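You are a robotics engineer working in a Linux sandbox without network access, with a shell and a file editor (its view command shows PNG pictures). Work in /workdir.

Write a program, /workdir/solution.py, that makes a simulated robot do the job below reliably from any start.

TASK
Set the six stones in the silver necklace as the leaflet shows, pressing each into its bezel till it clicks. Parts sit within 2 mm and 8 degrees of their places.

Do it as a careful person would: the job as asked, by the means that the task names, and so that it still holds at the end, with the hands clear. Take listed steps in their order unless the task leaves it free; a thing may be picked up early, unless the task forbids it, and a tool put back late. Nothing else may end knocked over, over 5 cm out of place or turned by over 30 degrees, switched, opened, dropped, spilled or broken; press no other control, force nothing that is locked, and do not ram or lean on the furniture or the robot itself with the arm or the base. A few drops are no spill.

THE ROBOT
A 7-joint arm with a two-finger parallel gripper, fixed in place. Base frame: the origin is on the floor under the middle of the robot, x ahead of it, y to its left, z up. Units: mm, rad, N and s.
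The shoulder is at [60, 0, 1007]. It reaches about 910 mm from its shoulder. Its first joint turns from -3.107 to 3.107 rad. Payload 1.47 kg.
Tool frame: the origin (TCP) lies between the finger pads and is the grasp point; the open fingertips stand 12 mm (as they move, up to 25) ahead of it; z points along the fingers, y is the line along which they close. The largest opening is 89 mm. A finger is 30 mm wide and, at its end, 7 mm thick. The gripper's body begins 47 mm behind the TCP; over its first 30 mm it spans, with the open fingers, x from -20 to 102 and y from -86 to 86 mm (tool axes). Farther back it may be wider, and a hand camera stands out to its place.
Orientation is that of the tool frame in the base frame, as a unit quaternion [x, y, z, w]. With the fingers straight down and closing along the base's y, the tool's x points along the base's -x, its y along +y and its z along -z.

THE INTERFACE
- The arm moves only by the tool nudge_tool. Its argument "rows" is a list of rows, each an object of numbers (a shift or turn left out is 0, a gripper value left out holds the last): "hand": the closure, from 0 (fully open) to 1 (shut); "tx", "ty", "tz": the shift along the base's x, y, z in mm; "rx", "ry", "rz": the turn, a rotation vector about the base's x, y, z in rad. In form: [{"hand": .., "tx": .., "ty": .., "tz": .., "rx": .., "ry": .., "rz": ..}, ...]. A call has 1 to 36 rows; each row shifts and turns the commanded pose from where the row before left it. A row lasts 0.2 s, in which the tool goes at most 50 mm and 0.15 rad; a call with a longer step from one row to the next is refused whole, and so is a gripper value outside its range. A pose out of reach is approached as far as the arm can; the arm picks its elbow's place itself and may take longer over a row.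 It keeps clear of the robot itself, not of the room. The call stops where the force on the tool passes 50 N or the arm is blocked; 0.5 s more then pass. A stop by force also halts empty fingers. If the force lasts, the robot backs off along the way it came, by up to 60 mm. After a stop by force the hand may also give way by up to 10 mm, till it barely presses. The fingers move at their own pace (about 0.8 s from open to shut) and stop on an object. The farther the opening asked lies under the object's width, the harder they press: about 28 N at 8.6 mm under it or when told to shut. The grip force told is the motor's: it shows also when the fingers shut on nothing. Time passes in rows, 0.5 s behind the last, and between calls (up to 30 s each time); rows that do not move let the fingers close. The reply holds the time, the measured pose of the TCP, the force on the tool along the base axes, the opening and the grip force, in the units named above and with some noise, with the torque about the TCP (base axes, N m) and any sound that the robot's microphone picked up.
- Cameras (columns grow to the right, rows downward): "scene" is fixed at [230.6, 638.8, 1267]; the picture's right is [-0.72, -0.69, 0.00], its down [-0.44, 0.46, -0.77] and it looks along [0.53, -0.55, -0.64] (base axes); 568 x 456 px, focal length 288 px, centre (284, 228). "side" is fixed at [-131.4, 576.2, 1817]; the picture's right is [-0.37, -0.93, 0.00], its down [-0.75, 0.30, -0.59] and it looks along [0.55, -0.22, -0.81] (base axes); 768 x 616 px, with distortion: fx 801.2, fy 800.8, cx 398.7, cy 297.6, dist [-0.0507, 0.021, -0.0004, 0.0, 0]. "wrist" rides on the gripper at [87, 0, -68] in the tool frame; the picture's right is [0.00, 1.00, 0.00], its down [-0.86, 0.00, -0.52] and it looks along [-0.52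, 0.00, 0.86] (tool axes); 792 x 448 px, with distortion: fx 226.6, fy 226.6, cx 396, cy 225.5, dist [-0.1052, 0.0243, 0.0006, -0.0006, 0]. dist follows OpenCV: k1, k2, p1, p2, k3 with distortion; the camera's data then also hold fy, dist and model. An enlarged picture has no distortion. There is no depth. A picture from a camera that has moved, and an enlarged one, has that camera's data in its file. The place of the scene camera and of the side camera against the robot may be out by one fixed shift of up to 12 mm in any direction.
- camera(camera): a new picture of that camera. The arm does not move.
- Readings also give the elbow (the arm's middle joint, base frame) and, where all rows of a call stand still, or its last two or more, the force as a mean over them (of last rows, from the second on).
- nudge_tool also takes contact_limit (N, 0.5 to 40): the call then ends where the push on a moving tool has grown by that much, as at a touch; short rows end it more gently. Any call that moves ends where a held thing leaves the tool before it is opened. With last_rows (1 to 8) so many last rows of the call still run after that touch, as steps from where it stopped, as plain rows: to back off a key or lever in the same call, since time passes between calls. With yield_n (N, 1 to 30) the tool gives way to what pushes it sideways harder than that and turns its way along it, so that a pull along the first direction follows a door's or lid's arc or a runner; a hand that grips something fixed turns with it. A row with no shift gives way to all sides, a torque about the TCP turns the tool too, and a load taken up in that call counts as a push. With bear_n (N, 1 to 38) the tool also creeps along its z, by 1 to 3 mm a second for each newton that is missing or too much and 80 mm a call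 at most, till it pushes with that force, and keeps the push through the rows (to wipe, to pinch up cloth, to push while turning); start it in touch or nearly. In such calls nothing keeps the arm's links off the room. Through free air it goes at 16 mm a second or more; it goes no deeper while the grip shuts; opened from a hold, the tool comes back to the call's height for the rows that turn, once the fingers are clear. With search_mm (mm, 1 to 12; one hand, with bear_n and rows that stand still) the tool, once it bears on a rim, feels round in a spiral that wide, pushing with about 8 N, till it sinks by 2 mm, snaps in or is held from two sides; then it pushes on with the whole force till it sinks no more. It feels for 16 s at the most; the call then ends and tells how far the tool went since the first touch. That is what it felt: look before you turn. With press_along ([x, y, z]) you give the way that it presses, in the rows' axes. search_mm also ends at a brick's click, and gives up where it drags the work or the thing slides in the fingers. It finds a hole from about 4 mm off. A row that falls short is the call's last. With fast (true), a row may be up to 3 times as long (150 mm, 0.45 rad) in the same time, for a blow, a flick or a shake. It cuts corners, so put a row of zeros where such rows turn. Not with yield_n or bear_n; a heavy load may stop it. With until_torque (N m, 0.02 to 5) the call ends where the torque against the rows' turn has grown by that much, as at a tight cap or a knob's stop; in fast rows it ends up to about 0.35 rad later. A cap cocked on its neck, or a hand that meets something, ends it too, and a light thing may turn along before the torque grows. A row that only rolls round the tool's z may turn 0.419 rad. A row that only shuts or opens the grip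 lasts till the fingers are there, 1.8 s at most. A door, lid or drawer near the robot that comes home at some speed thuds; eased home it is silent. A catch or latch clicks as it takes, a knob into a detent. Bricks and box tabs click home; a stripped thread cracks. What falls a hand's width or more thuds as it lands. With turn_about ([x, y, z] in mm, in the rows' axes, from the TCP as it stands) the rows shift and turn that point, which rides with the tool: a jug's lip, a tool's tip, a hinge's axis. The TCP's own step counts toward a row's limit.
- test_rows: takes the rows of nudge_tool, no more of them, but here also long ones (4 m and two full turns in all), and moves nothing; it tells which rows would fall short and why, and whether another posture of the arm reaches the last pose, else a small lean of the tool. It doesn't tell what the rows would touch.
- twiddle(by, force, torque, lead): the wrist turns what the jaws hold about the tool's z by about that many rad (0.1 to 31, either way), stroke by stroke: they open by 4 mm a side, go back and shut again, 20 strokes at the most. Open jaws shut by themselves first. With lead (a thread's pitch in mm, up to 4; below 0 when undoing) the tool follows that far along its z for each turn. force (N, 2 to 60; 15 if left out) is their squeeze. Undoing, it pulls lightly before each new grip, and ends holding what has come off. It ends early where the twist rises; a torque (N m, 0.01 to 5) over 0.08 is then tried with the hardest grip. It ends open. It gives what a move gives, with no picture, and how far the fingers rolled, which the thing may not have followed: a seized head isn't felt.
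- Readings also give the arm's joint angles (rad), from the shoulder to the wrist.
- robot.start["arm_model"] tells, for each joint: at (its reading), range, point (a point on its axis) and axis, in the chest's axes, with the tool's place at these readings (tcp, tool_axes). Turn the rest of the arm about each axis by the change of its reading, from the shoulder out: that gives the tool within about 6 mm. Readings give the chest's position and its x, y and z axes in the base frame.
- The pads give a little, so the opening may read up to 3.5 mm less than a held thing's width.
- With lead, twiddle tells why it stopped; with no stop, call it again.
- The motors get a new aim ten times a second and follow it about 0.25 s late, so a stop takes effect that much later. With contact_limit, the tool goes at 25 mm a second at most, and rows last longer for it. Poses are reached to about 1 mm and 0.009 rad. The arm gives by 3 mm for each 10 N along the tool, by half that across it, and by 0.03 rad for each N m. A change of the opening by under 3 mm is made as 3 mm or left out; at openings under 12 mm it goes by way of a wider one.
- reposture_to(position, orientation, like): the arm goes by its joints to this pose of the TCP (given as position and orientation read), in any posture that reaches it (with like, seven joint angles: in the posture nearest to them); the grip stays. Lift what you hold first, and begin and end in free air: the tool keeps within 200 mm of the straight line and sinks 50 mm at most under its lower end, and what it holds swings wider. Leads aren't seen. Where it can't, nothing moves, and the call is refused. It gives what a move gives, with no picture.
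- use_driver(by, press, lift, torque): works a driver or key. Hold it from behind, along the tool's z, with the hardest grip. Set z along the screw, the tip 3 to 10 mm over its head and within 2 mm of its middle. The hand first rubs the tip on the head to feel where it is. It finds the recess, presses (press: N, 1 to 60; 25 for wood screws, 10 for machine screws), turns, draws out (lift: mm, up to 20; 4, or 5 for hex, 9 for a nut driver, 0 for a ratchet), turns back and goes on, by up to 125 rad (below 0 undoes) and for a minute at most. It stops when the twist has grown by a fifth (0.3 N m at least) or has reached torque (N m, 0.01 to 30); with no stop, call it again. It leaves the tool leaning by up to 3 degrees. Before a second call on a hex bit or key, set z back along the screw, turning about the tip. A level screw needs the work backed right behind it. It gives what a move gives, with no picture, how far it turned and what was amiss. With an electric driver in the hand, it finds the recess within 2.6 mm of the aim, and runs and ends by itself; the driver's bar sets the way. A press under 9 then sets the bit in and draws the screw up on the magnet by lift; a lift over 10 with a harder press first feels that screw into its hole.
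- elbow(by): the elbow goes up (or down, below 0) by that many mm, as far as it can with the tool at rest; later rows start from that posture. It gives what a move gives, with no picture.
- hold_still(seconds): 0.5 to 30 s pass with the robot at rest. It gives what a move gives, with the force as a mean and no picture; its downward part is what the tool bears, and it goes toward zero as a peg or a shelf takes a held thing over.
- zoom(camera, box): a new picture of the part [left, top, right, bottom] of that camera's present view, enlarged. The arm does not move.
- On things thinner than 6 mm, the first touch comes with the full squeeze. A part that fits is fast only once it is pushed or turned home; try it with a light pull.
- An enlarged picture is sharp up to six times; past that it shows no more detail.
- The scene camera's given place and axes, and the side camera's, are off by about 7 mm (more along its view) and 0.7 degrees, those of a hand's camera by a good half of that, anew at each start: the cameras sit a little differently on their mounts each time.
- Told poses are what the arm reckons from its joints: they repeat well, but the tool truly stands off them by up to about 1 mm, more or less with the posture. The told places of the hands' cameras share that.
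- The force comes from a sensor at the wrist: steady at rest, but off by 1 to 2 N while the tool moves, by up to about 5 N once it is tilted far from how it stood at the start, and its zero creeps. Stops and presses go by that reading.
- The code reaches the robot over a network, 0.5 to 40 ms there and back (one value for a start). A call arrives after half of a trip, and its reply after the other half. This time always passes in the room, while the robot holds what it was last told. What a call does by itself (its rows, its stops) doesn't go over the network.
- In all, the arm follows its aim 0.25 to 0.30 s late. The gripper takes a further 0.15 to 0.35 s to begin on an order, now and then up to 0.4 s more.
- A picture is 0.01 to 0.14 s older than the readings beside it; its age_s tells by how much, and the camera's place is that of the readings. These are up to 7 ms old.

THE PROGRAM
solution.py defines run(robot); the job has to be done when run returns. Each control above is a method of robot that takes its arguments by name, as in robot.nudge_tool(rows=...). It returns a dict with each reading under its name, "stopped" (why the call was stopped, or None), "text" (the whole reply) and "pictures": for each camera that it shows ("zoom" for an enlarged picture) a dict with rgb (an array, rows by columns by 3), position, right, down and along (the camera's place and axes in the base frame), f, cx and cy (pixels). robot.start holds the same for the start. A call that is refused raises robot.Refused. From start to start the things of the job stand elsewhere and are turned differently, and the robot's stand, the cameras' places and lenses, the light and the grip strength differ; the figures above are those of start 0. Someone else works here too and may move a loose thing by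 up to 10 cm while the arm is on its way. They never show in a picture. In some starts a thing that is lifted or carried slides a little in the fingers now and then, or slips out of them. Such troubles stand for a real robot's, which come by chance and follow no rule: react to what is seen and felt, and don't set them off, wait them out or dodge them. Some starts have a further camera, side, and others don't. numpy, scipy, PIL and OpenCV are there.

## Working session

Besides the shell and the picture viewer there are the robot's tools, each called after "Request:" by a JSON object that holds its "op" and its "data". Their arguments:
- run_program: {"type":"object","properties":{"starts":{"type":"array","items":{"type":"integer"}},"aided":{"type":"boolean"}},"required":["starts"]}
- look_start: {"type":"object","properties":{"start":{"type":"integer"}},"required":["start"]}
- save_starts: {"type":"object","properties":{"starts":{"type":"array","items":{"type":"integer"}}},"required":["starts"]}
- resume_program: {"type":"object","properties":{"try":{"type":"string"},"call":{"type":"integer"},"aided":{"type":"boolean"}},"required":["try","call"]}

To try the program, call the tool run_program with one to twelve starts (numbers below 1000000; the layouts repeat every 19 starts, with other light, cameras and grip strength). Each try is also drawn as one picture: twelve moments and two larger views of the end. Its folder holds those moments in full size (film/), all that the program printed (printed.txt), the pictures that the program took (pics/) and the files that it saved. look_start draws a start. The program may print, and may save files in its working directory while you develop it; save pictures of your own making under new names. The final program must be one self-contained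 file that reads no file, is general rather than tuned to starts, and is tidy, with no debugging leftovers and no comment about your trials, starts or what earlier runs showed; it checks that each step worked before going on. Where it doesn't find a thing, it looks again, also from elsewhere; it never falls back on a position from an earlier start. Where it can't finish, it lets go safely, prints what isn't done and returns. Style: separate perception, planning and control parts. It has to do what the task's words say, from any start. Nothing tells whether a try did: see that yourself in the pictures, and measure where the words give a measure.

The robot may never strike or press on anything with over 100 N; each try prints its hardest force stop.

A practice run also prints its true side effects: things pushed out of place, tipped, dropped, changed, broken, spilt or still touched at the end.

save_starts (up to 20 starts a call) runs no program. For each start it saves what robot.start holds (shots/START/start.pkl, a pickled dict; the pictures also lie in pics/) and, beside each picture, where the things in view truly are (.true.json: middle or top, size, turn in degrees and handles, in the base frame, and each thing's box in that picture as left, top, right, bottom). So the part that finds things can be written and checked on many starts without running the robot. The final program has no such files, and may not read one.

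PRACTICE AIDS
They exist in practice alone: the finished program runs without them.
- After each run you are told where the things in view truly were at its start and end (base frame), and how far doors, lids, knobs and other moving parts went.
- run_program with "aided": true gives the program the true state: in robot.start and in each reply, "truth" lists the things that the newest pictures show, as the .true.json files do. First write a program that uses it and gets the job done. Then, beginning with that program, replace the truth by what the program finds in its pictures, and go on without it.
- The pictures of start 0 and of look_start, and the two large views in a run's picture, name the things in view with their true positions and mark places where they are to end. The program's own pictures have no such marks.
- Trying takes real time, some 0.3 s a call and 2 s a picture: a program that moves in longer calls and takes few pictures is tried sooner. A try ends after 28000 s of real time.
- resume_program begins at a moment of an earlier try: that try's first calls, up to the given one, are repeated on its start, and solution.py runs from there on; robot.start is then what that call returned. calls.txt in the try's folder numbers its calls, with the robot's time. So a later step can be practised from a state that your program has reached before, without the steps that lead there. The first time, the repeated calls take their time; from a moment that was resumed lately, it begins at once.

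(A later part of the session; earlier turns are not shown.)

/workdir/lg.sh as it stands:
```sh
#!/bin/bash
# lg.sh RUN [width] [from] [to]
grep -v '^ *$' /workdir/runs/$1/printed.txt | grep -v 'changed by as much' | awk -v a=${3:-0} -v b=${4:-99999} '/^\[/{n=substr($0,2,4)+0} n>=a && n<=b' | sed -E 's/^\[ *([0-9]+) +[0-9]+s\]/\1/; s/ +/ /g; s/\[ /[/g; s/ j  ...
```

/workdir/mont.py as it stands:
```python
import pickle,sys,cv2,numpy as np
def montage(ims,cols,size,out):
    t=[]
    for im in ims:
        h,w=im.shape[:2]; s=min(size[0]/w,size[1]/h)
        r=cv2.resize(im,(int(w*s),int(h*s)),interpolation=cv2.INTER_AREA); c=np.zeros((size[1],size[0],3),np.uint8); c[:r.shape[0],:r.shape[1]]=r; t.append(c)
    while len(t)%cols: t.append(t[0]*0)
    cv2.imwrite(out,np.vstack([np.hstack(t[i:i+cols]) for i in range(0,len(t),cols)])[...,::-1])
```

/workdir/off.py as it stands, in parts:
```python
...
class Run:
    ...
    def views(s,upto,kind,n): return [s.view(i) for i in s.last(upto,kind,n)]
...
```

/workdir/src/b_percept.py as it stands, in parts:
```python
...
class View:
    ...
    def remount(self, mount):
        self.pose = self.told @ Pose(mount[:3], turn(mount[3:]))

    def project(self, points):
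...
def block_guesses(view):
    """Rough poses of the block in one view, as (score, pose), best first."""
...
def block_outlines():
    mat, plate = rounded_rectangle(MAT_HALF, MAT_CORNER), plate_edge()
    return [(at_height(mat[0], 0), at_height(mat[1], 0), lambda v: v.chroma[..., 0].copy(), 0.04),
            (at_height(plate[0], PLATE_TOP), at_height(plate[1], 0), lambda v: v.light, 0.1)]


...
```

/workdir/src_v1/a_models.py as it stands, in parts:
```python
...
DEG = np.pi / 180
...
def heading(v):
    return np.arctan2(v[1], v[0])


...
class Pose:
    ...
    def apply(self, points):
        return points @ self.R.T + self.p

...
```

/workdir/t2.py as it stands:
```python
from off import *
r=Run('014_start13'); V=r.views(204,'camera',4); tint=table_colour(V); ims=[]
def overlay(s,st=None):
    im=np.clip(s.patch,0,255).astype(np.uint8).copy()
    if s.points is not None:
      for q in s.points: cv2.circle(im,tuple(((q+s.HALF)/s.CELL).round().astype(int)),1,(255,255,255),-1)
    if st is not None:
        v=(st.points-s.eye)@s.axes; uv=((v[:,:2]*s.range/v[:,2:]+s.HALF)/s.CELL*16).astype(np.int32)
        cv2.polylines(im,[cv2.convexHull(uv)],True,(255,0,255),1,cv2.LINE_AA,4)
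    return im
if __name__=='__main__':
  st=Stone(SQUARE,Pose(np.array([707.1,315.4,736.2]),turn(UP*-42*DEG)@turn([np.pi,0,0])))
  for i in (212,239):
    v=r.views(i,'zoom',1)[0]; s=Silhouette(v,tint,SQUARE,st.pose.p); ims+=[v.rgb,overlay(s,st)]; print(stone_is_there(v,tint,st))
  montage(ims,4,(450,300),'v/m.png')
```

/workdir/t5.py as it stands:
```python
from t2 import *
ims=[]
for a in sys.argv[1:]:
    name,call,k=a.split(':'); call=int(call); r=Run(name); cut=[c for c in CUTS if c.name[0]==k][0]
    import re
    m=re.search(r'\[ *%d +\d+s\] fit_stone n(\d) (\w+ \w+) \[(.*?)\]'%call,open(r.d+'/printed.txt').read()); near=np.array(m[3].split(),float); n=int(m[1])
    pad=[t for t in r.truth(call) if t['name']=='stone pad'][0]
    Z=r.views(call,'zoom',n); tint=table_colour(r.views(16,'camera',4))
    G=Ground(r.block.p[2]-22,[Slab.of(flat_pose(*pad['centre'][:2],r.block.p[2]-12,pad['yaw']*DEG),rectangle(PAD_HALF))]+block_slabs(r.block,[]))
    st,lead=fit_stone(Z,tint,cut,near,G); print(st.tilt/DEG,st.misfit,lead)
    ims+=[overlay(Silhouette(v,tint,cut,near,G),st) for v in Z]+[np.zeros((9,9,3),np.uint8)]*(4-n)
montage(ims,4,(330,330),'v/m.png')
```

```bash
cd /workdir && ./lg.sh 016_start0 200 55 235 | grep -v -E '_moves|fit_block' | cut -c1-175; echo; ./lg.sh 016_start8 200 0 75 | grep -v update;  ./lg.sh 016_start8 200 285 305 | grep -v -E 'update|_moves'
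```

```text
60 update n4 r200 pad [652. 269.] y(532,217)0.70 b(674,133)0.34 b(760,317)0.79 g(668,353)0.77 g(616,189)0.71 r(658,217)0.70 y(600,231)0.69 r(722,179)0.34 
60 fit_stone n4 blue oval [760.8 319.68 736.02] tilt 179 yaw -59.7 misfit 0.05 lead 3.6 | truth d=[-0.2 -0.32 0.02] tilt 180 yaw 120.0 
61 choose cost 2.83 grip (751.5,319.6,761.6 spin 156 pitch -21) w 30.0/35.0 held [0.46 -0.01 27.25] -> (489.1,266.1,754.7 spin 88 pitch 62) tilt 96 fall -0.1 
66 lower short -1.02 off [-0.56 0.16] 
68 grasp want 30.0 got 22.8 force 4.3 
blue oval: the fingers did not close on the stone
71 route NONE (751.4,319.9,785.8 spin 156 pitch -21) -> (692.6,317.0,856.5 spin -26 pitch 0) 
71 route NONE (751.4,319.9,785.8 spin 156 pitch -21) -> (691.0,297.2,856.5 spin 0 pitch 0) 
71 route NONE (751.4,319.9,785.8 spin 156 pitch -21) -> (694.5,267.4,856.5 spin 28 pitch 0) 
71 route NONE (751.4,319.9,785.8 spin 156 pitch -21) -> (684.3,284.8,856.5 spin -14 pitch 0) 
71 route NONE (751.4,319.9,785.8 spin 156 pitch -21) -> (711.1,235.4,856.5 spin 51 pitch 0) 
71 route NONE (751.4,319.9,785.8 spin 156 pitch -21) -> (664.4,314.9,856.5 spin -37 pitch 0) 
84 update n3 r60 pad [652. 269.] y(532,217)0.70 b(674,133)0.34 g(668,353)0.77 g(616,189)0.71 r(658,217)0.70 y(600,231)0.69 r(722,179)0.34 b(766,317)0.79 
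84 fit_stone n3 blue oval [764.5 319.75 736. ] tilt 178 yaw 137.8 misfit 0.06 lead inf | truth d=[-0.5 -0.25 0. ] tilt 180 yaw 138.0 
85 choose cost 2.95 grip (753.6,325.2,758.3 spin -52 pitch 55) w 24.0/36.0 held [-11.27 -0.1 22.81] -> (487.6,268.1,759.1 spin -92 pitch -33) tilt 93 fall 0.8 
89 stone_is_there NO 
blue oval: the stone is no longer where it was
109 update n4 r200 pad [651. 268.] y(532,217)0.70 b(674,133)0.34 g(616,189)0.71 y(600,231)0.69 r(722,179)0.34 b(744,381)0.80 g(668,353)0.77 r(658,219)0.70 
109 fit_stone n4 blue oval [741.93 382.29 736.02] tilt 179 yaw -43.5 misfit 0.06 lead inf | truth d=[-0.07 -0.71 0.02] tilt 180 yaw 136.0 
109 route NONE (638.2,265.2,856.3 spin 105 pitch -0) -> (731.9,371.8,760.3 spin -162 pitch -29) 
109 route NONE (638.2,265.2,856.3 spin 105 pitch -0) -> (735.6,370.6,760.1 spin -147 pitch -21) 
109 route NONE (735.6,370.6,760.1 spin -147 pitch -21) -> (482.7,267.7,755.9 spin 88 pitch 66) 
109 route NONE (638.2,265.2,856.3 spin 105 pitch -0) -> (734.9,369.3,759.8 spin -147 pitch -25) 
109 route NONE (734.9,369.3,759.8 spin -147 pitch -25) -> (524.5,274.0,757.4 spin 89 pitch 62) 
109 route NONE (638.2,265.2,856.3 spin 105 pitch -0) -> (739.0,370.0,760.1 spin -132 pitch -25) 
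109 route NONE (739.0,370.0,760.1 spin -132 pitch -25) -> (524.7,273.7,756.2 spin 89 pitch 62) 
110 choose cost 2.69 grip (734.7,369.0,757.9 spin 33 pitch 55) w 31.5/43.5 held [-9.28 0.02 24.95] -> (502.9,311.4,758.8 spin 85 pitch -29) tilt 97 fall 0.0 
115 lower short -0.43 off [0.09 -0.21] 
117 grasp want 31.5 got 30.8 force 22.2 
120 lower short 1.12 off [0.63 0.58] STOP 
141 update n4 r200 pad [652. 267.] b(674,133)0.34 r(722,179)0.34 g(669,353)0.76 g(615,191)0.75 r(657,217)0.73 b(515,299)0.68 y(533,215)0.63 y(599,231)0.60 
141 fit_stone n4 blue oval [516.63 297.81 741.32] tilt 89 yaw -150.6 misfit 0.12 lead 1.7 | truth d=[-0.37 -0.19 0.32] tilt 90 yaw -150.0 
142 choose cost 0.42 grip (520.4,291.1,759.9 spin -93 pitch 0) w 31.6/43.6 held [-7.67 0. 18.61] -> (446.2,250.5,754.6 spin -93 pitch 66) tilt 23 fall -1.2 
147 lower short -0.33 off [0.46 -0.04] 
149 grasp want 31.6 got 31.2 force 24.4 
152 lower short 0.91 off [0.44 0.42] STOP 
173 update n4 r200 pad [653. 267.] b(674,133)0.34 r(722,179)0.34 g(669,353)0.76 r(657,217)0.73 g(617,189)0.77 b(447,241)0.75 y(599,229)0.57 y(533,215)0.57 
173 fit_stone n4 blue oval [450.59 242.47 736. ] tilt 0 yaw 20.5 misfit 0.11 lead inf | truth d=[-0.41 -0.53 0. ] tilt 0 yaw -160.0 
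174 choose cost 0.07 grip (450.6,242.5,759.1 spin -11 pitch 0) w 23.0/35.0 held [-0. 0. 23.06] -> (521.2,456.0,783.7 spin 23 pitch 0) tilt 0 fall -4.0 
179 lower short 0.04 off [-0.39 0.03] 
181 grasp want 23.0 got 22.8 force 27.2 
183 ~ nudge_tool heard None stop stopped in row 8: the held thing left the tool; the commanded pose is now the measured one
blue oval: a move was cut short (stopped in row 8: the held thing left the tool; the commanded pose is now the measured one)
203 update n4 r200 pad [653. 269.] g(669,353)0.76 g(616,191)0.77 r(658,217)0.72 y(534,215)0.69 y(600,231)0.68 
203 fit_stone n4 blue oval [675.06 127.73 735.94] tilt 177 yaw -117.5 misfit 0.41 lead 1.0 
217 update n4 r330 pad [651. 267.] b(472,300)0.79 g(666,352)0.76 g(614,188)0.74 r(656,216)0.68 y(532,218)0.59 y(598,232)0.57 
235 update n4 r200 pad [653. 268.] g(666,352)0.76 r(656,216)0.68 b(476,302)0.78 g(616,190)0.75 y(600,230)0.56 y(532,218)0.53 
235 fit_stone n4 blue oval [476.93 301.42 736. ] tilt 0 yaw -150.2 misfit 0.09 lead 3.6 | truth d=[-1.07 -0.58 0. ] tilt 0 yaw -150.0 

16 calibrate [390.01 -107.48 740.73] yaw -79.39 mount [4.21 -3.87 7.96] [0.29 -0.67 1.2 ] share 0.66 
21 lower short 10.67 off [0.35 -0.28] STOP 
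23 route NONE (349.4,-160.8,796.5 spin 91 pitch -0) -> (328.8,-81.2,788.2 spin -96 pitch 12) 
Getting my bearings: the block's top was not felt where it was seen
40 calibrate [383.4 -107.16 761.8 ] yaw -75.60 mount [-2.25 3.8 -12.1 ] [0.34 0.92 -2.29] share 0.64 
45 lower short -6.07 off [0.08 -0.59] 
47 route NONE (318.1,-83.7,803.1 spin -111 pitch 12) -> (346.2,-163.2,806.7 spin 91 pitch 0) 
Getting my bearings: the block's top was not felt where it was seen
64 calibrate [386.58 -107.68 751.18] yaw -77.87 mount [3.87 -1.35 -2.85] [0.3 0.01 -0.2 ] share 0.98 
69 lower short 0.12 off [-0.15 -0.22] STOP 
71 route NONE (346.7,-162.3,796.2 spin 92 pitch 0) -> (322.4,-81.7,798.7 spin -111 pitch 12) 
71 calibrate [386.62 -107.64 751.3 ] yaw -77.78 mount [3.02 -0.47 -2.88] [0.46 0.18 -0.22] share 0.92 
290 fit_stone n4 green square [394.38 -402.9 735.8 ] tilt 179 yaw -118.5 misfit 0.04 lead 5.2 | truth d=[-0.62 1.1 -0.2 ] tilt 180 yaw 62.0 
291 choose cost 2.50 grip (401.8,-389.1,761.9 spin -70 pitch 62) w 22.1/34.1 held [-15.7 -0.03 26.13] -> (291.6,-380.0,759.2 spin -91 pitch -21) tilt 98 fall -0.6 
297 lower short 0.28 off [-0.35 0.59] 
299 grasp want 22.1 got 13.2 force 0.1 
green square: the fingers did not close on the stone
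```

```bash
cd /workdir && ./lg.sh 016_start3 200 230 250 | grep -v -E '_moves|fit_block|update' | cut -c1-175; ./lg.sh 016_start3 200 555 720 | grep  -E 'fit_stone|update|:|only' | cut -c1-175; python3 t5.py 016_start0:203:b 016_start3:577:y 016_start17:350:y
```

```text
236 fit_stone n4 green square [257.25 399.89 735.78] tilt 178 yaw -110.8 misfit 0.20 lead 1.8 | truth d=[0.25 0.89 -0.22] tilt 180 yaw -21.0 
237 choose cost 2.19 grip (242.8,405.4,761.9 spin -87 pitch 62) w 22.0/34.0 held [-15.83 0. 25.88] -> (239.6,363.6,758.8 spin -79 pitch -21) tilt 95 fall -0.3 
242 lower short 0.60 off [0.15 0.62] 
244 grasp want 22.0 got 13.1 force 0.8 
green square: the fingers did not close on the stone
577 update n4 r200 pad [234. 514.] y(198,550)0.74 y(274,480)0.73 b(342,424)0.35 
577 fit_stone n4 yellow round [195.97 550.71 746.47] tilt 139 yaw 93.3 misfit 0.43 lead 1.0 | truth d=[-0.03 0.71 0.47] tilt 0 yaw -63.0 
595 update n4 r200 pad [233. 514.] y(274,480)0.75 y(198,550)0.73 <4.8>
595 fit_stone n4 yellow round [271.01 481.86 745.75] tilt 0 yaw -13.6 misfit 0.13 lead 1.7 | truth d=[0.01 0.86 -0.25] tilt 0 yaw 5.0 
635 update n4 r200 pad [234. 513.] y(198,550)0.74 b(342,424)0.34 <4.9>
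635 fit_stone n4 yellow round [195.83 550.28 748.17] tilt 21 yaw -13.4 misfit 0.49 lead 1.0 | truth d=[-0.17 0.28 2.17] tilt 0 yaw -63.0 
649 update n4 r330 pad [233. 514.] y(196,550)0.73 y(252,766)0.37 <4.2>
663 update n4 r330 pad [234. 513.] y(197,549)0.72 <5.1>
677 update n4 r330 pad [234. 514.] y(196,551)0.72 y(246,813)0.38 <4.1>
678 views_all_round only 0 
yellow round: no place to look from
694 update n3 r60 pad [232. 513.] y(196,551)0.72 
694 fit_stone n3 none 
712 update n4 r200 pad [234. 513.] y(198,551)0.74 r(352,505)0.37 <4.3>
712 fit_stone n4 yellow round [195.57 550.24 745.75] tilt 0 yaw -11.6 misfit 0.13 lead 1.7 | truth d=[-0.43 0.24 -0.25] tilt 0 yaw -63.0 
2.171675268208478e-05 0.4127298553497042 1.0096163591061307
0.00013105077837648074 0.3396633941103971 1.161218496412575Traceback (most recent call last):
  File "/workdir/t5.py", line 6, in <module>
    m=re.search(r'\[ *%d +\d+s\] fit_stone n(\d) (\w+ \w+) \[(.*?)\]'%call,open(r.d+'/printed.txt').read()); near=np.array(m[3].split(),float); n=int(m[1])
                                                                                                                           ~^^^
TypeError: 'NoneType' object is not subscriptable
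```

View /workdir/v/m.png

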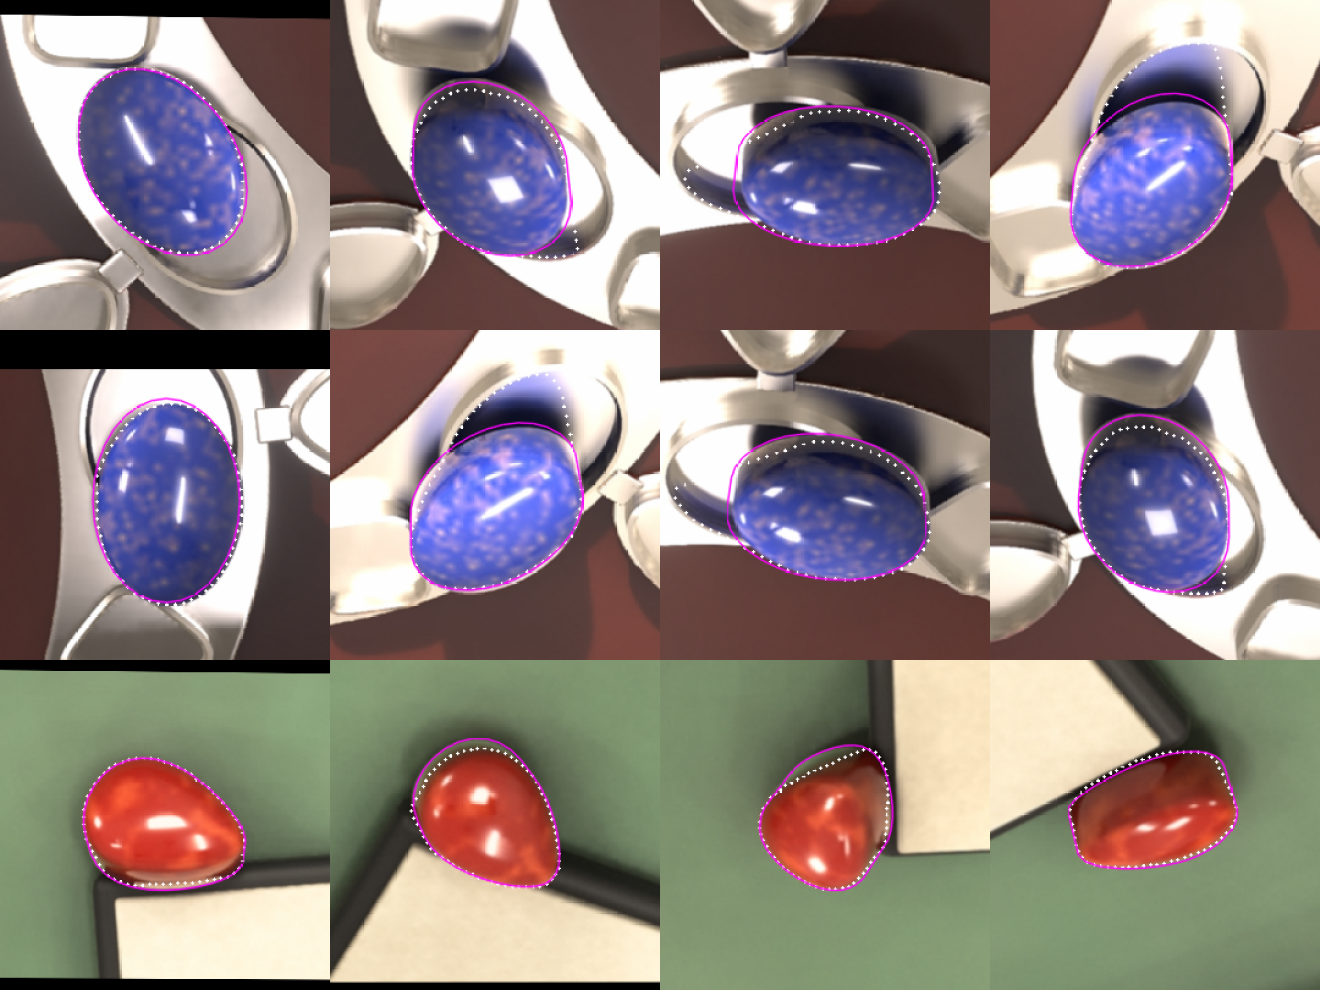

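```bash
cd /workdir && python3 t5.py 016_start3:577:y 016_start17:349:y && cp v/m.png v/a.png && python3 - <<'E'
from off import *
r=Run('016_start8'); Z=r.views(16,'zoom',4); ims=[]
g=block_guesses(r.views(4,'camera',1)[0]); print([(round(s,2),p.p,heading(p.R[:,0])/DEG) for s,p in g[:3]])
g2=block_guesses(r.views(28,'camera',1)[0]); print([(round(s,2),p.p,heading(p.R[:,0])/DEG) for s,p in g2[:3]])
for v in Z: v.remount(np.zeros(6))
for v in Z:
    im=v.rgb.copy()
    for pts,*_ in block_outlines():
        for q in v.project(g[0][1].apply(pts)): cv2.circle(im,tuple(q.astype(int)),3,(0,255,255),-1)
    ims.append(im)
montage(ims,4,(330,330),'v/b.png')
cv2.imwrite('v/m.png',np.vstack([cv2.imread('v/a.png'),cv2.imread('v/b.png')]))
E
```

```text
0.00013105077837648074 0.3396633941103971 1.161218496412575
160.17735615198703 0.08888333190179024 1.4473743096159226
[(np.float32(0.99), array([ 387.51, -108.36,  749.58]), np.float64(-77.69225883483884))]
[(np.float32(0.99), array([ 386.19, -107.95,  748.35]), np.float64(-77.65257358551028)), (np.float32(0.99), array([ 385.83, -106.92,  751.72]), np.float64(-77.70770168304445))]
```

View /workdir/v/m.png

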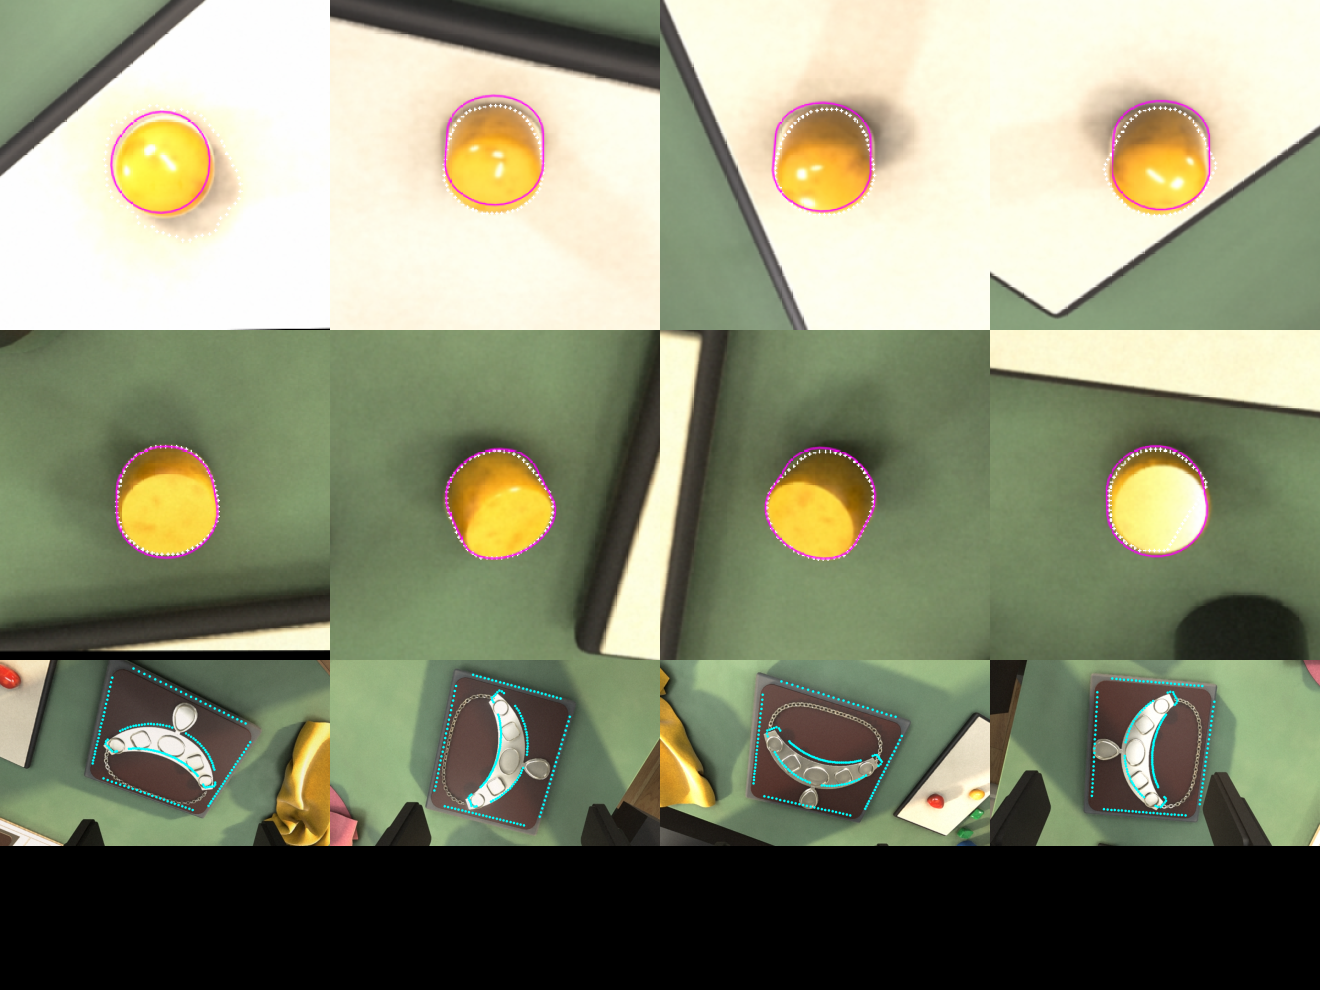

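```bash
cd /workdir && wc -l src/*.py && cat src/a_models.py src/b_percept.py
```

```text
  302 src/a_models.py
  235 src/b_percept.py
  159 src/c_stones.py
   90 src/d_survey.py
   57 src/e_bench.py
  439 src/f_plan.py
  100 src/g_control.py
  359 src/h_job.py
 1741 total
"""Sets six stones into the bezels of a necklace, in the leaflet's order.

The file has five parts: the shapes of the things, perception, planning,
control, and the job that ties them together. Units are mm, rad, N and s.
"""
import itertools
from dataclasses import dataclass
from functools import cached_property

import cv2
import numpy as np
from scipy import ndimage
from scipy.optimize import least_squares
from scipy.spatial.transform import Rotation

UP = np.array([0.0, 0.0, 1.0])
DEG = np.pi / 180


def unit(v):
    return v / np.linalg.norm(v, axis=-1, keepdims=True)


def wrap(angle):
    return (angle + np.pi) % (2 * np.pi) - np.pi


def heading(v):
    return np.arctan2(v[1], v[0])


def level(angle):
    """The level unit vector with that heading."""
    return np.array([np.cos(angle), np.sin(angle), 0.0])


def turn(rotvec):
    return Rotation.from_rotvec(rotvec).as_matrix()


def rotvec_of(matrix):
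    return Rotation.from_matrix(matrix).as_rotvec()


def angle_between(a, b):
    return np.arccos(np.clip(unit(a) @ unit(b), -1.0, 1.0))


def at_height(xy, z):
    xy = np.asarray(xy, float)[..., :2]
    return np.concatenate([xy, np.full(xy.shape[:-1] + (1,), float(z))], -1)


@dataclass
class Pose:
    """A frame: its origin and its axes (as columns) in the parent frame."""
    p: np.ndarray
    R: np.ndarray

    def apply(self, points):
        return points @ self.R.T + self.p

    def local(self, points):
        return (points - self.p) @ self.R

    def inverse(self):
        return Pose(-self.p @ self.R, self.R.T)

    def shifted(self, by):
        return Pose(self.p + by, self.R)

    def __matmul__(self, other):
        return Pose(self.apply(other.p), self.R @ other.R)


def flat_pose(x, y, z, yaw):
    return Pose(np.array([x, y, z], float), turn(UP * yaw))


# ======================================================================
# Shapes of the things
# ======================================================================

MAT_HALF = (87.0, 73.0)      # the maroon mat; its middle is the block's origin
MAT_CORNER = 14.5
MAT_HEIGHT = 22.0            # over the table
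BLOCK_HALF = (95.0, 80.0)
PLATE_TOP = 2.0              # this and the next two are heights over the mat
RIM_TOP = 6.0
LOOSE_BACK = 2.6             # the back of a stone that lies in its bezel, not yet pressed
CLICK_DEPTH = 1.2            # how far it sinks as it clicks
PAD_HALF = (57.5, 85.0)
PAD_FACE_HALF = (54.5, 82.0)
PAD_HEIGHT = 10.0
STONE_HEIGHT = 13.0
STONE_WALL = 8.0             # height of the straight wall under the dome


def rounded_rectangle(half, corner, count=24):
    """Points round a rectangle, and their outward normals."""
    a, b = half[0] - corner, half[1] - corner
    points, normals = [], []
    for t in np.linspace(-0.95, 0.95, count):
        for s in (1, -1):
            points += [(t * a, s * half[1]), (s * half[0], t * b)]
            normals += [(0, s), (s, 0)]
    return np.array(points), np.array(normals, float)


def collar(angle, side):
    """A point of the collar plate; side is 1 at its outer and -1 at its inner edge."""
    radius = 85.0 + side * (17.87 - 12.6 * angle ** 2 + 2.3 * angle ** 4)
    return np.stack([radius * np.sin(angle), 69.15 - radius * np.cos(angle)], -1)


def plate_edge():
    """Points on the edge of the silver plate, and their outward normals."""
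    points, normals = [], []
    angles = np.linspace(-0.97, 0.97, 56)
    for side in (1, -1):
        use = angles[(np.abs(np.abs(angles) - 0.83) > 0.09) & ((np.abs(angles) > 0.06) | (side < 0))]
        along = unit(collar(use + 1e-3, side) - collar(use, side))
        points.append(collar(use, side))
        normals.append(side * along[:, ::-1] * [1, -1])
    for end in (1.002, -1.002):
        points.append(collar(np.full(5, end), np.linspace(-0.8, 0.8, 5)))
        normals.append(np.tile(np.sign(end) * np.array([np.cos(end), np.sin(end)]), (5, 1)))
    return np.vstack(points), np.vstack(normals)


@dataclass(eq=False)
class Cut:
    """A kind of stone. Its frame is at the middle of its box, z through the dome."""
    name: str
    outline: np.ndarray      # the flat back, anticlockwise
    colour: tuple            # log(R/G), log(B/G) against the table's colour
    grip_angles: tuple       # directions across which its walls are parallel
    symmetry: int            # look-alike turns about z; 0 for a round stone

    @cached_property
    def vertices(self):
        dome, rise = np.linspace(0, 0.5 * np.pi, 6, endpoint=False), STONE_HEIGHT - STONE_WALL
        rings = [(1.0, 0.0)] + [(np.cos(t) ** 1.15, STONE_WALL + rise * np.sin(t) ** 1.15) for t in dome]
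        points = [at_height(self.outline * scale, z) for scale, z in rings] + [[UP * STONE_HEIGHT]]
        return np.vstack(points) - UP * STONE_HEIGHT / 2

    @cached_property
    def radius(self):
        return np.linalg.norm(self.outline, axis=1).max()

    def width(self, angle):
        return np.ptp(self.outline @ level(angle)[:2])


def make_cuts():
    t = np.linspace(0, 2 * np.pi, 32, endpoint=False)
    c, s = np.cos(t), np.sin(t)
    ring = np.stack([c, s], 1)
    cushion = ring * 11.0 / ((np.abs(c + s) ** 5 + np.abs(c - s) ** 5)[:, None] / 2) ** 0.2
    drop = np.stack([c * (1 - 0.33 * s), s], 1)
    drop *= np.array([10.0, 13.5]) / drop.max(0)
    return (Cut("blue oval", ring * [16.0, 11.5], (0.10, 0.80), (90 * DEG,), 2),
            Cut("red teardrop", drop, (1.15, 0.0), (0.0,), 1),
            Cut("green square", cushion, (-0.55, -0.27), (45 * DEG, 135 * DEG), 4),
            Cut("yellow round", ring * 8.0, (0.45, -0.90), tuple(np.arange(0, 180, 15) * DEG), 0))


OVAL, TEARDROP, SQUARE, ROUND = CUTS = make_cuts()


@dataclass(eq=False)
class Bezel:
    name: str
    cut: Cut
    place: tuple             # in the block's frame

    def seat(self, block):
        """Where the stone's frame is when it lies in the bezel, before it is pressed."""
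        return block @ flat_pose(*self.place, LOOSE_BACK + STONE_HEIGHT / 2, 0.0)


# In the order of the leaflet's steps.
BEZELS = (Bezel("middle", OVAL, (0.0, -15.9)),
          Bezel("pendant", TEARDROP, (0.0, -53.3)),
          Bezel("inner left", SQUARE, (-37.1, -7.3)),
          Bezel("inner right", SQUARE, (37.1, -7.3)),
          Bezel("outer left", ROUND, (-62.55, 11.4)),
          Bezel("outer right", ROUND, (62.55, 11.4)))


@dataclass(eq=False)
class Stone:
    cut: Cut
    pose: Pose
    misfit: float = 0.0      # how badly its outline matched the pictures

    @property
    def tilt(self):
        return angle_between(self.pose.R[:, 2], UP)

    @property
    def points(self):
        return self.pose.apply(self.cut.vertices)

    def lies_in(self, bezel, block):
        seat = bezel.seat(block).inverse() @ self.pose
        turned = wrap(heading(seat.R[:, 0]) * self.cut.symmetry) / max(self.cut.symmetry, 1)
        return (self.cut is bezel.cut and np.linalg.norm(seat.p[:2]) < 2.0 and abs(seat.p[2]) < 2.5
                and self.tilt < 12 * DEG and abs(turned) < 10 * DEG)


FAR = 30.0                   # distances are not told apart beyond this


class Grid:
    """A square of cells on a level plane."""

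    def __init__(self, middle, half, cell):
        self.cell, self.corner = cell, np.asarray(middle[:2], float) - half
        steps = np.arange(0, 2 * half, cell)
        self.xy = self.corner + np.stack(np.meshgrid(steps, steps), -1)

    def fill(self, polygon):
        """The mask of the cells inside a polygon."""
        corners = np.rint((np.asarray(polygon)[:, :2] - self.corner) / self.cell * 16).astype(np.int32)
        return cv2.fillPoly(np.zeros(self.xy.shape[:2], np.uint8), [corners], 1, shift=4) > 0

    def outside(self, mask):
        """Each cell's distance from the mask's edge; below 0 within the mask."""
        away, within = (np.minimum(cv2.distanceTransform(m.astype(np.uint8), cv2.DIST_L2, cv2.DIST_MASK_PRECISE), 1e4)
                        for m in (~mask, mask))
        return np.where(mask, 0.5 - within, away - 0.5) * self.cell

    def read(self, field, points):
        at = (points[..., 1::-1] - self.corner[::-1]) / self.cell
        return ndimage.map_coordinates(field, at.reshape(-1, 2).T, order=1, mode="nearest").reshape(at.shape[:-1])


@dataclass
class Slab:
    """An upright prism: a level shape, as the distances from its edge in a frame on its top face."""
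    top: Pose
    grid: Grid
    field: np.ndarray

    @classmethod
    def of(cls, top, outline, grow=0.0, cell=0.5):
        grid = Grid((0, 0), np.abs(outline).max() + grow + FAR, cell)
        return cls(top, grid, grid.outside(grid.fill(outline)) - grow + cell / 2)

    def aside(self, points):
        return self.grid.read(self.field, self.top.local(points))

    def distance(self, points):
        aside, above = self.aside(points), points[..., 2] - self.top.p[2]
        return np.hypot(np.maximum(aside, 0), np.maximum(above, 0)) + np.minimum(np.maximum(aside, above), 0)


@dataclass
class Ground:
    """The table with things on it, each made of slabs."""
    table_z: float
    slabs: list

    def plus(self, slabs):
        return Ground(self.table_z, self.slabs + slabs)

    def distance(self, points, far=FAR):
        """How far the points are from anything solid; below 0 inside."""
        found = np.minimum(points[..., 2] - self.table_z, far)
        for slab in self.slabs:
            low = points[..., 2] < slab.top.p[2] + far
            found[low] = np.minimum(found[low], slab.distance(points[low]))
        return found

    def height(self, xy, margin=0.0):
        """The top of what stands at these places, or within a margin of them."""
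        points = at_height(xy, 0)
        return np.max([np.full(points.shape[:-1], self.table_z)]
                      + [np.where(s.aside(points) < margin, s.top.p[2], self.table_z) for s in self.slabs], 0)


def rectangle(half):
    return np.array([(1, 1), (-1, 1), (-1, -1), (1, -1)]) * np.asarray(half)


def block_slabs(block, filled):
    """The block with its plate, the rims of the bezels, and the stones in the filled ones."""
    angles = np.linspace(-1.0, 1.0, 40)
    slabs = [Slab.of(block, rectangle(BLOCK_HALF)),
             Slab.of(block.shifted(UP * PLATE_TOP), np.vstack([collar(angles, 1), collar(angles[::-1], -1)]))]
    for bezel in BEZELS:
        seat = block @ flat_pose(*bezel.place, 0.0, 0.0)
        rim = Slab.of(seat.shifted(UP * RIM_TOP), bezel.cut.outline, 1.35, cell=0.25)
        slabs.append(Slab(rim.top, rim.grid, np.abs(rim.field) - 0.85))
        if bezel in filled:
            back = LOOSE_BACK - CLICK_DEPTH
            slabs += [Slab.of(seat.shifted(UP * (back + height)), bezel.cut.outline * scale)
                      for height, scale in ((STONE_WALL + 1.5, 1.0), (STONE_HEIGHT, 0.8))]
    return slabs


# ======================================================================
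# Perception
# ======================================================================

class View:
    """A picture with its camera. `mount` corrects the camera's told place."""

    def __init__(self, picture, mount=None):
        self.rgb = np.asarray(picture["rgb"])
        u, _, vt = np.linalg.svd(np.column_stack([picture[k] for k in ("right", "down", "along")]))
        self.told = Pose(np.array(picture["position"], float), u @ vt)
        self.focal = np.array([picture["f"], picture.get("fy", picture["f"])], float)
        self.centre = np.array([picture["cx"], picture["cy"]], float)
        self.dist = np.array(picture.get("dist", np.zeros(5)), float)
        self.remount(np.zeros(6) if mount is None else mount)

    def remount(self, mount):
        self.pose = self.told @ Pose(mount[:3], turn(mount[3:]))

    def project(self, points):
        v = self.pose.local(points)
        depth = np.where(v[..., 2] > 1.0, v[..., 2], np.nan)
        x, y = v[..., 0] / depth, v[..., 1] / depth
        k1, k2, p1, p2, k3 = self.dist
        r2 = x * x + y * y
        k = 1 + r2 * (k1 + r2 * (k2 + r2 * k3))
        bent = np.stack([x * k + 2 * p1 * x * y + p2 * (r2 + 2 * x * x),
                         y * k + p1 * (r2 + 2 * y * y) + 2 * p2 * x * y], -1)
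        return np.nan_to_num(self.centre + self.focal * bent, nan=-1e4)

    def on_plane(self, pixels, z):
        """Where the rays of these pixels meet the level plane at height z."""
        bent = ((pixels - self.centre) / self.focal).reshape(-1, 1, 2)
        xy = cv2.undistortPointsIter(bent, np.eye(3), self.dist, None, None, (cv2.TERM_CRITERIA_COUNT, 30, 0))
        rays = at_height(xy[:, 0], 1.0) @ self.pose.R.T
        return self.pose.p + rays * ((z - self.pose.p[2]) / np.minimum(rays[:, 2:], -1e-3))

    def sample(self, image, points, outside=np.nan):
        """The values of an image of this view at points in the room."""
        uv = np.clip(self.project(points), -1e4, 1e4).astype(np.float32)
        flat = uv.reshape(-1, uv.shape[-2], 2)
        values = cv2.remap(image, flat, None, cv2.INTER_LINEAR, borderValue=(outside,) * 4)
        return values.reshape(uv.shape[:-1] + image.shape[2:])

    @cached_property
    def smooth(self):
        return cv2.GaussianBlur(self.rgb.astype(np.float32), (0, 0), 0.7)

    @cached_property
    def light(self):
        return self.smooth[..., 1] / max(np.median(self.smooth[..., 1]), 20.0)

    @cached_property
    def chroma(self):
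        return chroma_of(self.smooth)


def chroma_of(rgb):
    """log(R/G) and log(B/G): the colour with the brightness taken out."""
    log = np.log(rgb + 4.0)
    return log[..., ::2] - log[..., 1:2]


def table_colour(views):
    """The chroma of the green table top, which all other colours are held against."""
    chroma = np.vstack([v.chroma[::3, ::3][v.light[::3, ::3] > 0.4] for v in views])
    green = chroma[(chroma.sum(1) < -0.24) & (np.abs(chroma[:, 0] - chroma[:, 1]) < 0.5)]
    return np.median(green, 0) if len(green) > 200 else np.array([-0.17, -0.25])


def disc(radius):
    return cv2.getStructuringElement(cv2.MORPH_ELLIPSE, (2 * radius + 1,) * 2)


def contours_of(mask):
    return list(cv2.findContours(mask, cv2.RETR_EXTERNAL, cv2.CHAIN_APPROX_NONE)[0])


def table_mask(view, tint):
    """The pixels that show the table top; dark things that mirror its green are left out."""
    off = view.chroma - tint
    greener = -off.sum(-1) / 2
    warmer = (off[..., 0] - off[..., 1]) / 2
    mask = (greener > 0.42 * tint.sum() / 2) & (greener < 0.16) & (np.abs(warmer) < 0.13)
    around = cv2.morphologyEx(view.light, cv2.MORPH_CLOSE, disc(14))
    mask &= (view.light > 0.25) & (view.smooth[..., 0] < 245) & (view.light > 0.62 * np.minimum(around, 1.2))
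    return cv2.morphologyEx(mask.astype(np.uint8), cv2.MORPH_OPEN, disc(3)) > 0


def likeness(chroma, tint, cut):
    """About 1 where the colour is the stone's, and 0 or less on the table, pad and fingers."""
    colour = np.array(cut.colour)
    off = chroma - tint
    along = off @ colour / (colour @ colour)
    aside = np.abs(off @ (colour[::-1] * [1, -1])) / (colour @ colour)
    return (along - 0.8 * aside).astype(np.float32)


# ---- The block and the pad -------------------------------------------

def block_guesses(view):
    """Rough poses of the block in one view, as (score, pose), best first."""
    angles = np.linspace(-0.9, 0.9, 25)
    silver = np.vstack([collar(angles, 0.0), [(0, -48), (0, -53), (0, -58)]])
    bare = np.vstack([collar(angles[4:-4], -2.4), collar(angles[2:9], 2.2), collar(angles[-9:-2], 2.2)])
    redness = view.chroma[..., 0] - table_colour([view])[0]
    guesses = []
    for limit in (0.3, 0.38, 0.46, 0.56):
        red = ((redness > limit) & (view.light < 1.1)).astype(np.uint8)
        joined = cv2.morphologyEx(red, cv2.MORPH_CLOSE, np.ones((3, 3)))
        for contour in contours_of(joined):
            if cv2.contourArea(contour) < 250:
                continue
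            below = view.pose.p[2] - 100.0
            flat = view.on_plane(contour[:, 0].astype(float), below)[:, :2].astype(np.float32)
            middle, (w, h), degrees = cv2.minAreaRect(flat)
            if min(w, h) < 1 or abs(max(w, h) / min(w, h) - MAT_HALF[0] / MAT_HALF[1]) > 0.15:
                continue
            scale = np.sqrt(4 * MAT_HALF[0] * MAT_HALF[1] / (w * h))
            centre = view.pose.p + scale * (at_height(middle, below) - view.pose.p)
            filled = cv2.contourArea(cv2.convexHull(flat)) / (w * h)
            for yaw in degrees * DEG + (w < h) * np.pi / 2 + np.array([0, np.pi]):
                pose = flat_pose(*centre, yaw)
                shares = [view.sample(red.astype(np.float32), pose.apply(at_height(xy, 0)), 0.5).mean()
                          for xy in (bare, silver)]
                guesses.append((filled * (shares[0] - shares[1]), pose))
    return sorted((g for g in guesses if g[0] > 0.55), key=lambda g: -g[0])


def falling_edges(view, image, points, normals, reach, least):
    """Looks along each normal for the steepest fall of an image.

    Gives the indices of the points that have one, the pixel where it is, and the edge's normal there.
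    """
    steps = np.linspace(-reach, reach, 61)
    step = steps[1] - steps[0]
    lines = points[:, None] + normals[:, None] * steps[:, None]
    fall = -ndimage.gaussian_filter1d(view.sample(image, lines), max(0.25, reach / 16) / step, order=1) / step
    seen = np.isfinite(fall).all(1)
    fall = np.nan_to_num(fall)
    best = fall.argmax(1)
    found = np.nonzero(seen & (fall.max(1) > least) & (best > 0) & (best < len(steps) - 1))[0]
    if not len(found):
        return found, np.zeros((0, 2)), np.zeros((0, 2))
    along = view.project(points[found] + np.cross(UP, normals[found])) - view.project(points[found])
    return found, view.project(lines[found, best[found]]), unit(along[:, ::-1] * [1, -1])


def fit_outlines(views, outlines, pose, reaches, mount=None, height_known=True):
    """Fits a level thing's x, y and yaw to the edges in the views.

    An outline is (points, normals, image of a view, least fall). A mount, if given, is fitted too.
    Gives the pose, the mount and the share of edges that fit.
    """
    state = np.r_[pose.p, heading(pose.R[:, 0]), np.zeros(6) if mount is None else mount]
    free = [0, 1, 3] + ([] if height_known else [2]) + ([] if mount is None else list(range(4, 10)))
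    start, spread = state.copy(), np.array([1e3, 1e3, 1e3, 1e3, 3, 3, 3, 0.01, 0.01, 0.01])

    def place(values):
        state[free] = values
        for view in views if mount is not None else ():
            view.remount(state[4:])
        return flat_pose(*state[:4])

    def errors(values):
        at = place(values)
        pixels = [((view.project(at.apply(points)) - uv) * normal).sum(1) for view, points, uv, normal in matches]
        return np.concatenate(pixels + [(state - start) / spread])

    for reach in reaches:
        pose, matches = place(state[free]), []
        for view in views:
            for points, normals, image, least in outlines:
                found, uv, normal = falling_edges(view, image(view), pose.apply(points), normals @ pose.R.T,
                                                  reach, least)
                matches.append((view, points[found], uv, normal))
        fit = least_squares(errors, state[free], loss="cauchy", f_scale=max(0.4, reach / 5), x_scale="jac",
                            max_nfev=25)
        pose = place(fit.x)
    share = (np.abs(fit.fun[:-len(state)]) < 1.0).sum() / (len(views) * sum(len(o[0]) for o in outlines))
    return pose, state[4:], share


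def block_outlines():
    mat, plate = rounded_rectangle(MAT_HALF, MAT_CORNER), plate_edge()
    return [(at_height(mat[0], 0), at_height(mat[1], 0), lambda v: v.chroma[..., 0].copy(), 0.04),
            (at_height(plate[0], PLATE_TOP), at_height(plate[1], 0), lambda v: v.light, 0.1)]


def calibrate(views, block, height_known):
    """The block's pose and the hand camera's true mount, from views with the hand turned many ways."""
    return fit_outlines(views, block_outlines(), block, (7, 5, 3, 1.5, 1.5), np.zeros(6), height_known)


def fit_block(views, block, reaches=(5, 2, 1.2)):
    pose, _, share = fit_outlines(views, block_outlines(), block, reaches)
    return pose, share


def track_block(views, block):
    """The block's pose after it may have been moved, or None where the views do not show it."""
    best = fit_block(views, block)
    if best[1] < 0.3:
        for view in views:
            for _, guess in block_guesses(view)[:1]:
                place = view.on_plane(view.project(guess.p[None]), block.p[2])[0]
                best = max(best, fit_block(views, Pose(place, guess.R), (9, 5, 2, 1.2)), key=lambda b: b[1])
    return best[0] if best[1] > 0.2 else None


def find_pad(views, tint, table_z, around):
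    """The pose of the white pad's face, or None."""
    grid, z = Grid(around, 450, 2.0), table_z + PAD_HEIGHT
    pale = []
    for view in views:
        table = table_mask(view, tint)
        bright = view.light > 1.15 * np.median(view.light[table]) if table.any() else False
        white = (np.linalg.norm(view.chroma - tint - [0.24, 0.16], axis=-1) < 0.2) | (view.smooth.min(-1) > 215)
        pale.append((bright & white & ~table).astype(np.float32))
    layers = np.array([view.sample(image, at_height(grid.xy, z)) for view, image in zip(views, pale)])
    agreed = np.nansum(layers, 0) > 0.5 * np.maximum(np.isfinite(layers).sum(0), 2)
    agreed = cv2.morphologyEx(agreed.astype(np.uint8), cv2.MORPH_OPEN, np.ones((3, 3)))
    points, normals = rounded_rectangle(PAD_FACE_HALF, 3.0)
    outline = [(at_height(points, 0), at_height(normals, 0), lambda v: v.light, 0.15)]
    best = (0.2, None)
    joined = cv2.morphologyEx(agreed, cv2.MORPH_CLOSE, disc(9))
    for contour in contours_of(agreed) + contours_of(joined):
        middle, (w, h), degrees = cv2.minAreaRect((grid.corner + contour[:, 0] * grid.cell).astype(np.float32))
        if np.abs(np.sort([w, h]) - 2 * np.array(PAD_FACE_HALF)).max() < 30:
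            guess = flat_pose(*middle, z, degrees * DEG + (w > h) * np.pi / 2)
            pose, _, share = fit_outlines(views, outline, guess, (14, 6, 2.5))
            best = max(best, (share, pose), key=lambda b: b[0])
    return best[1]
```

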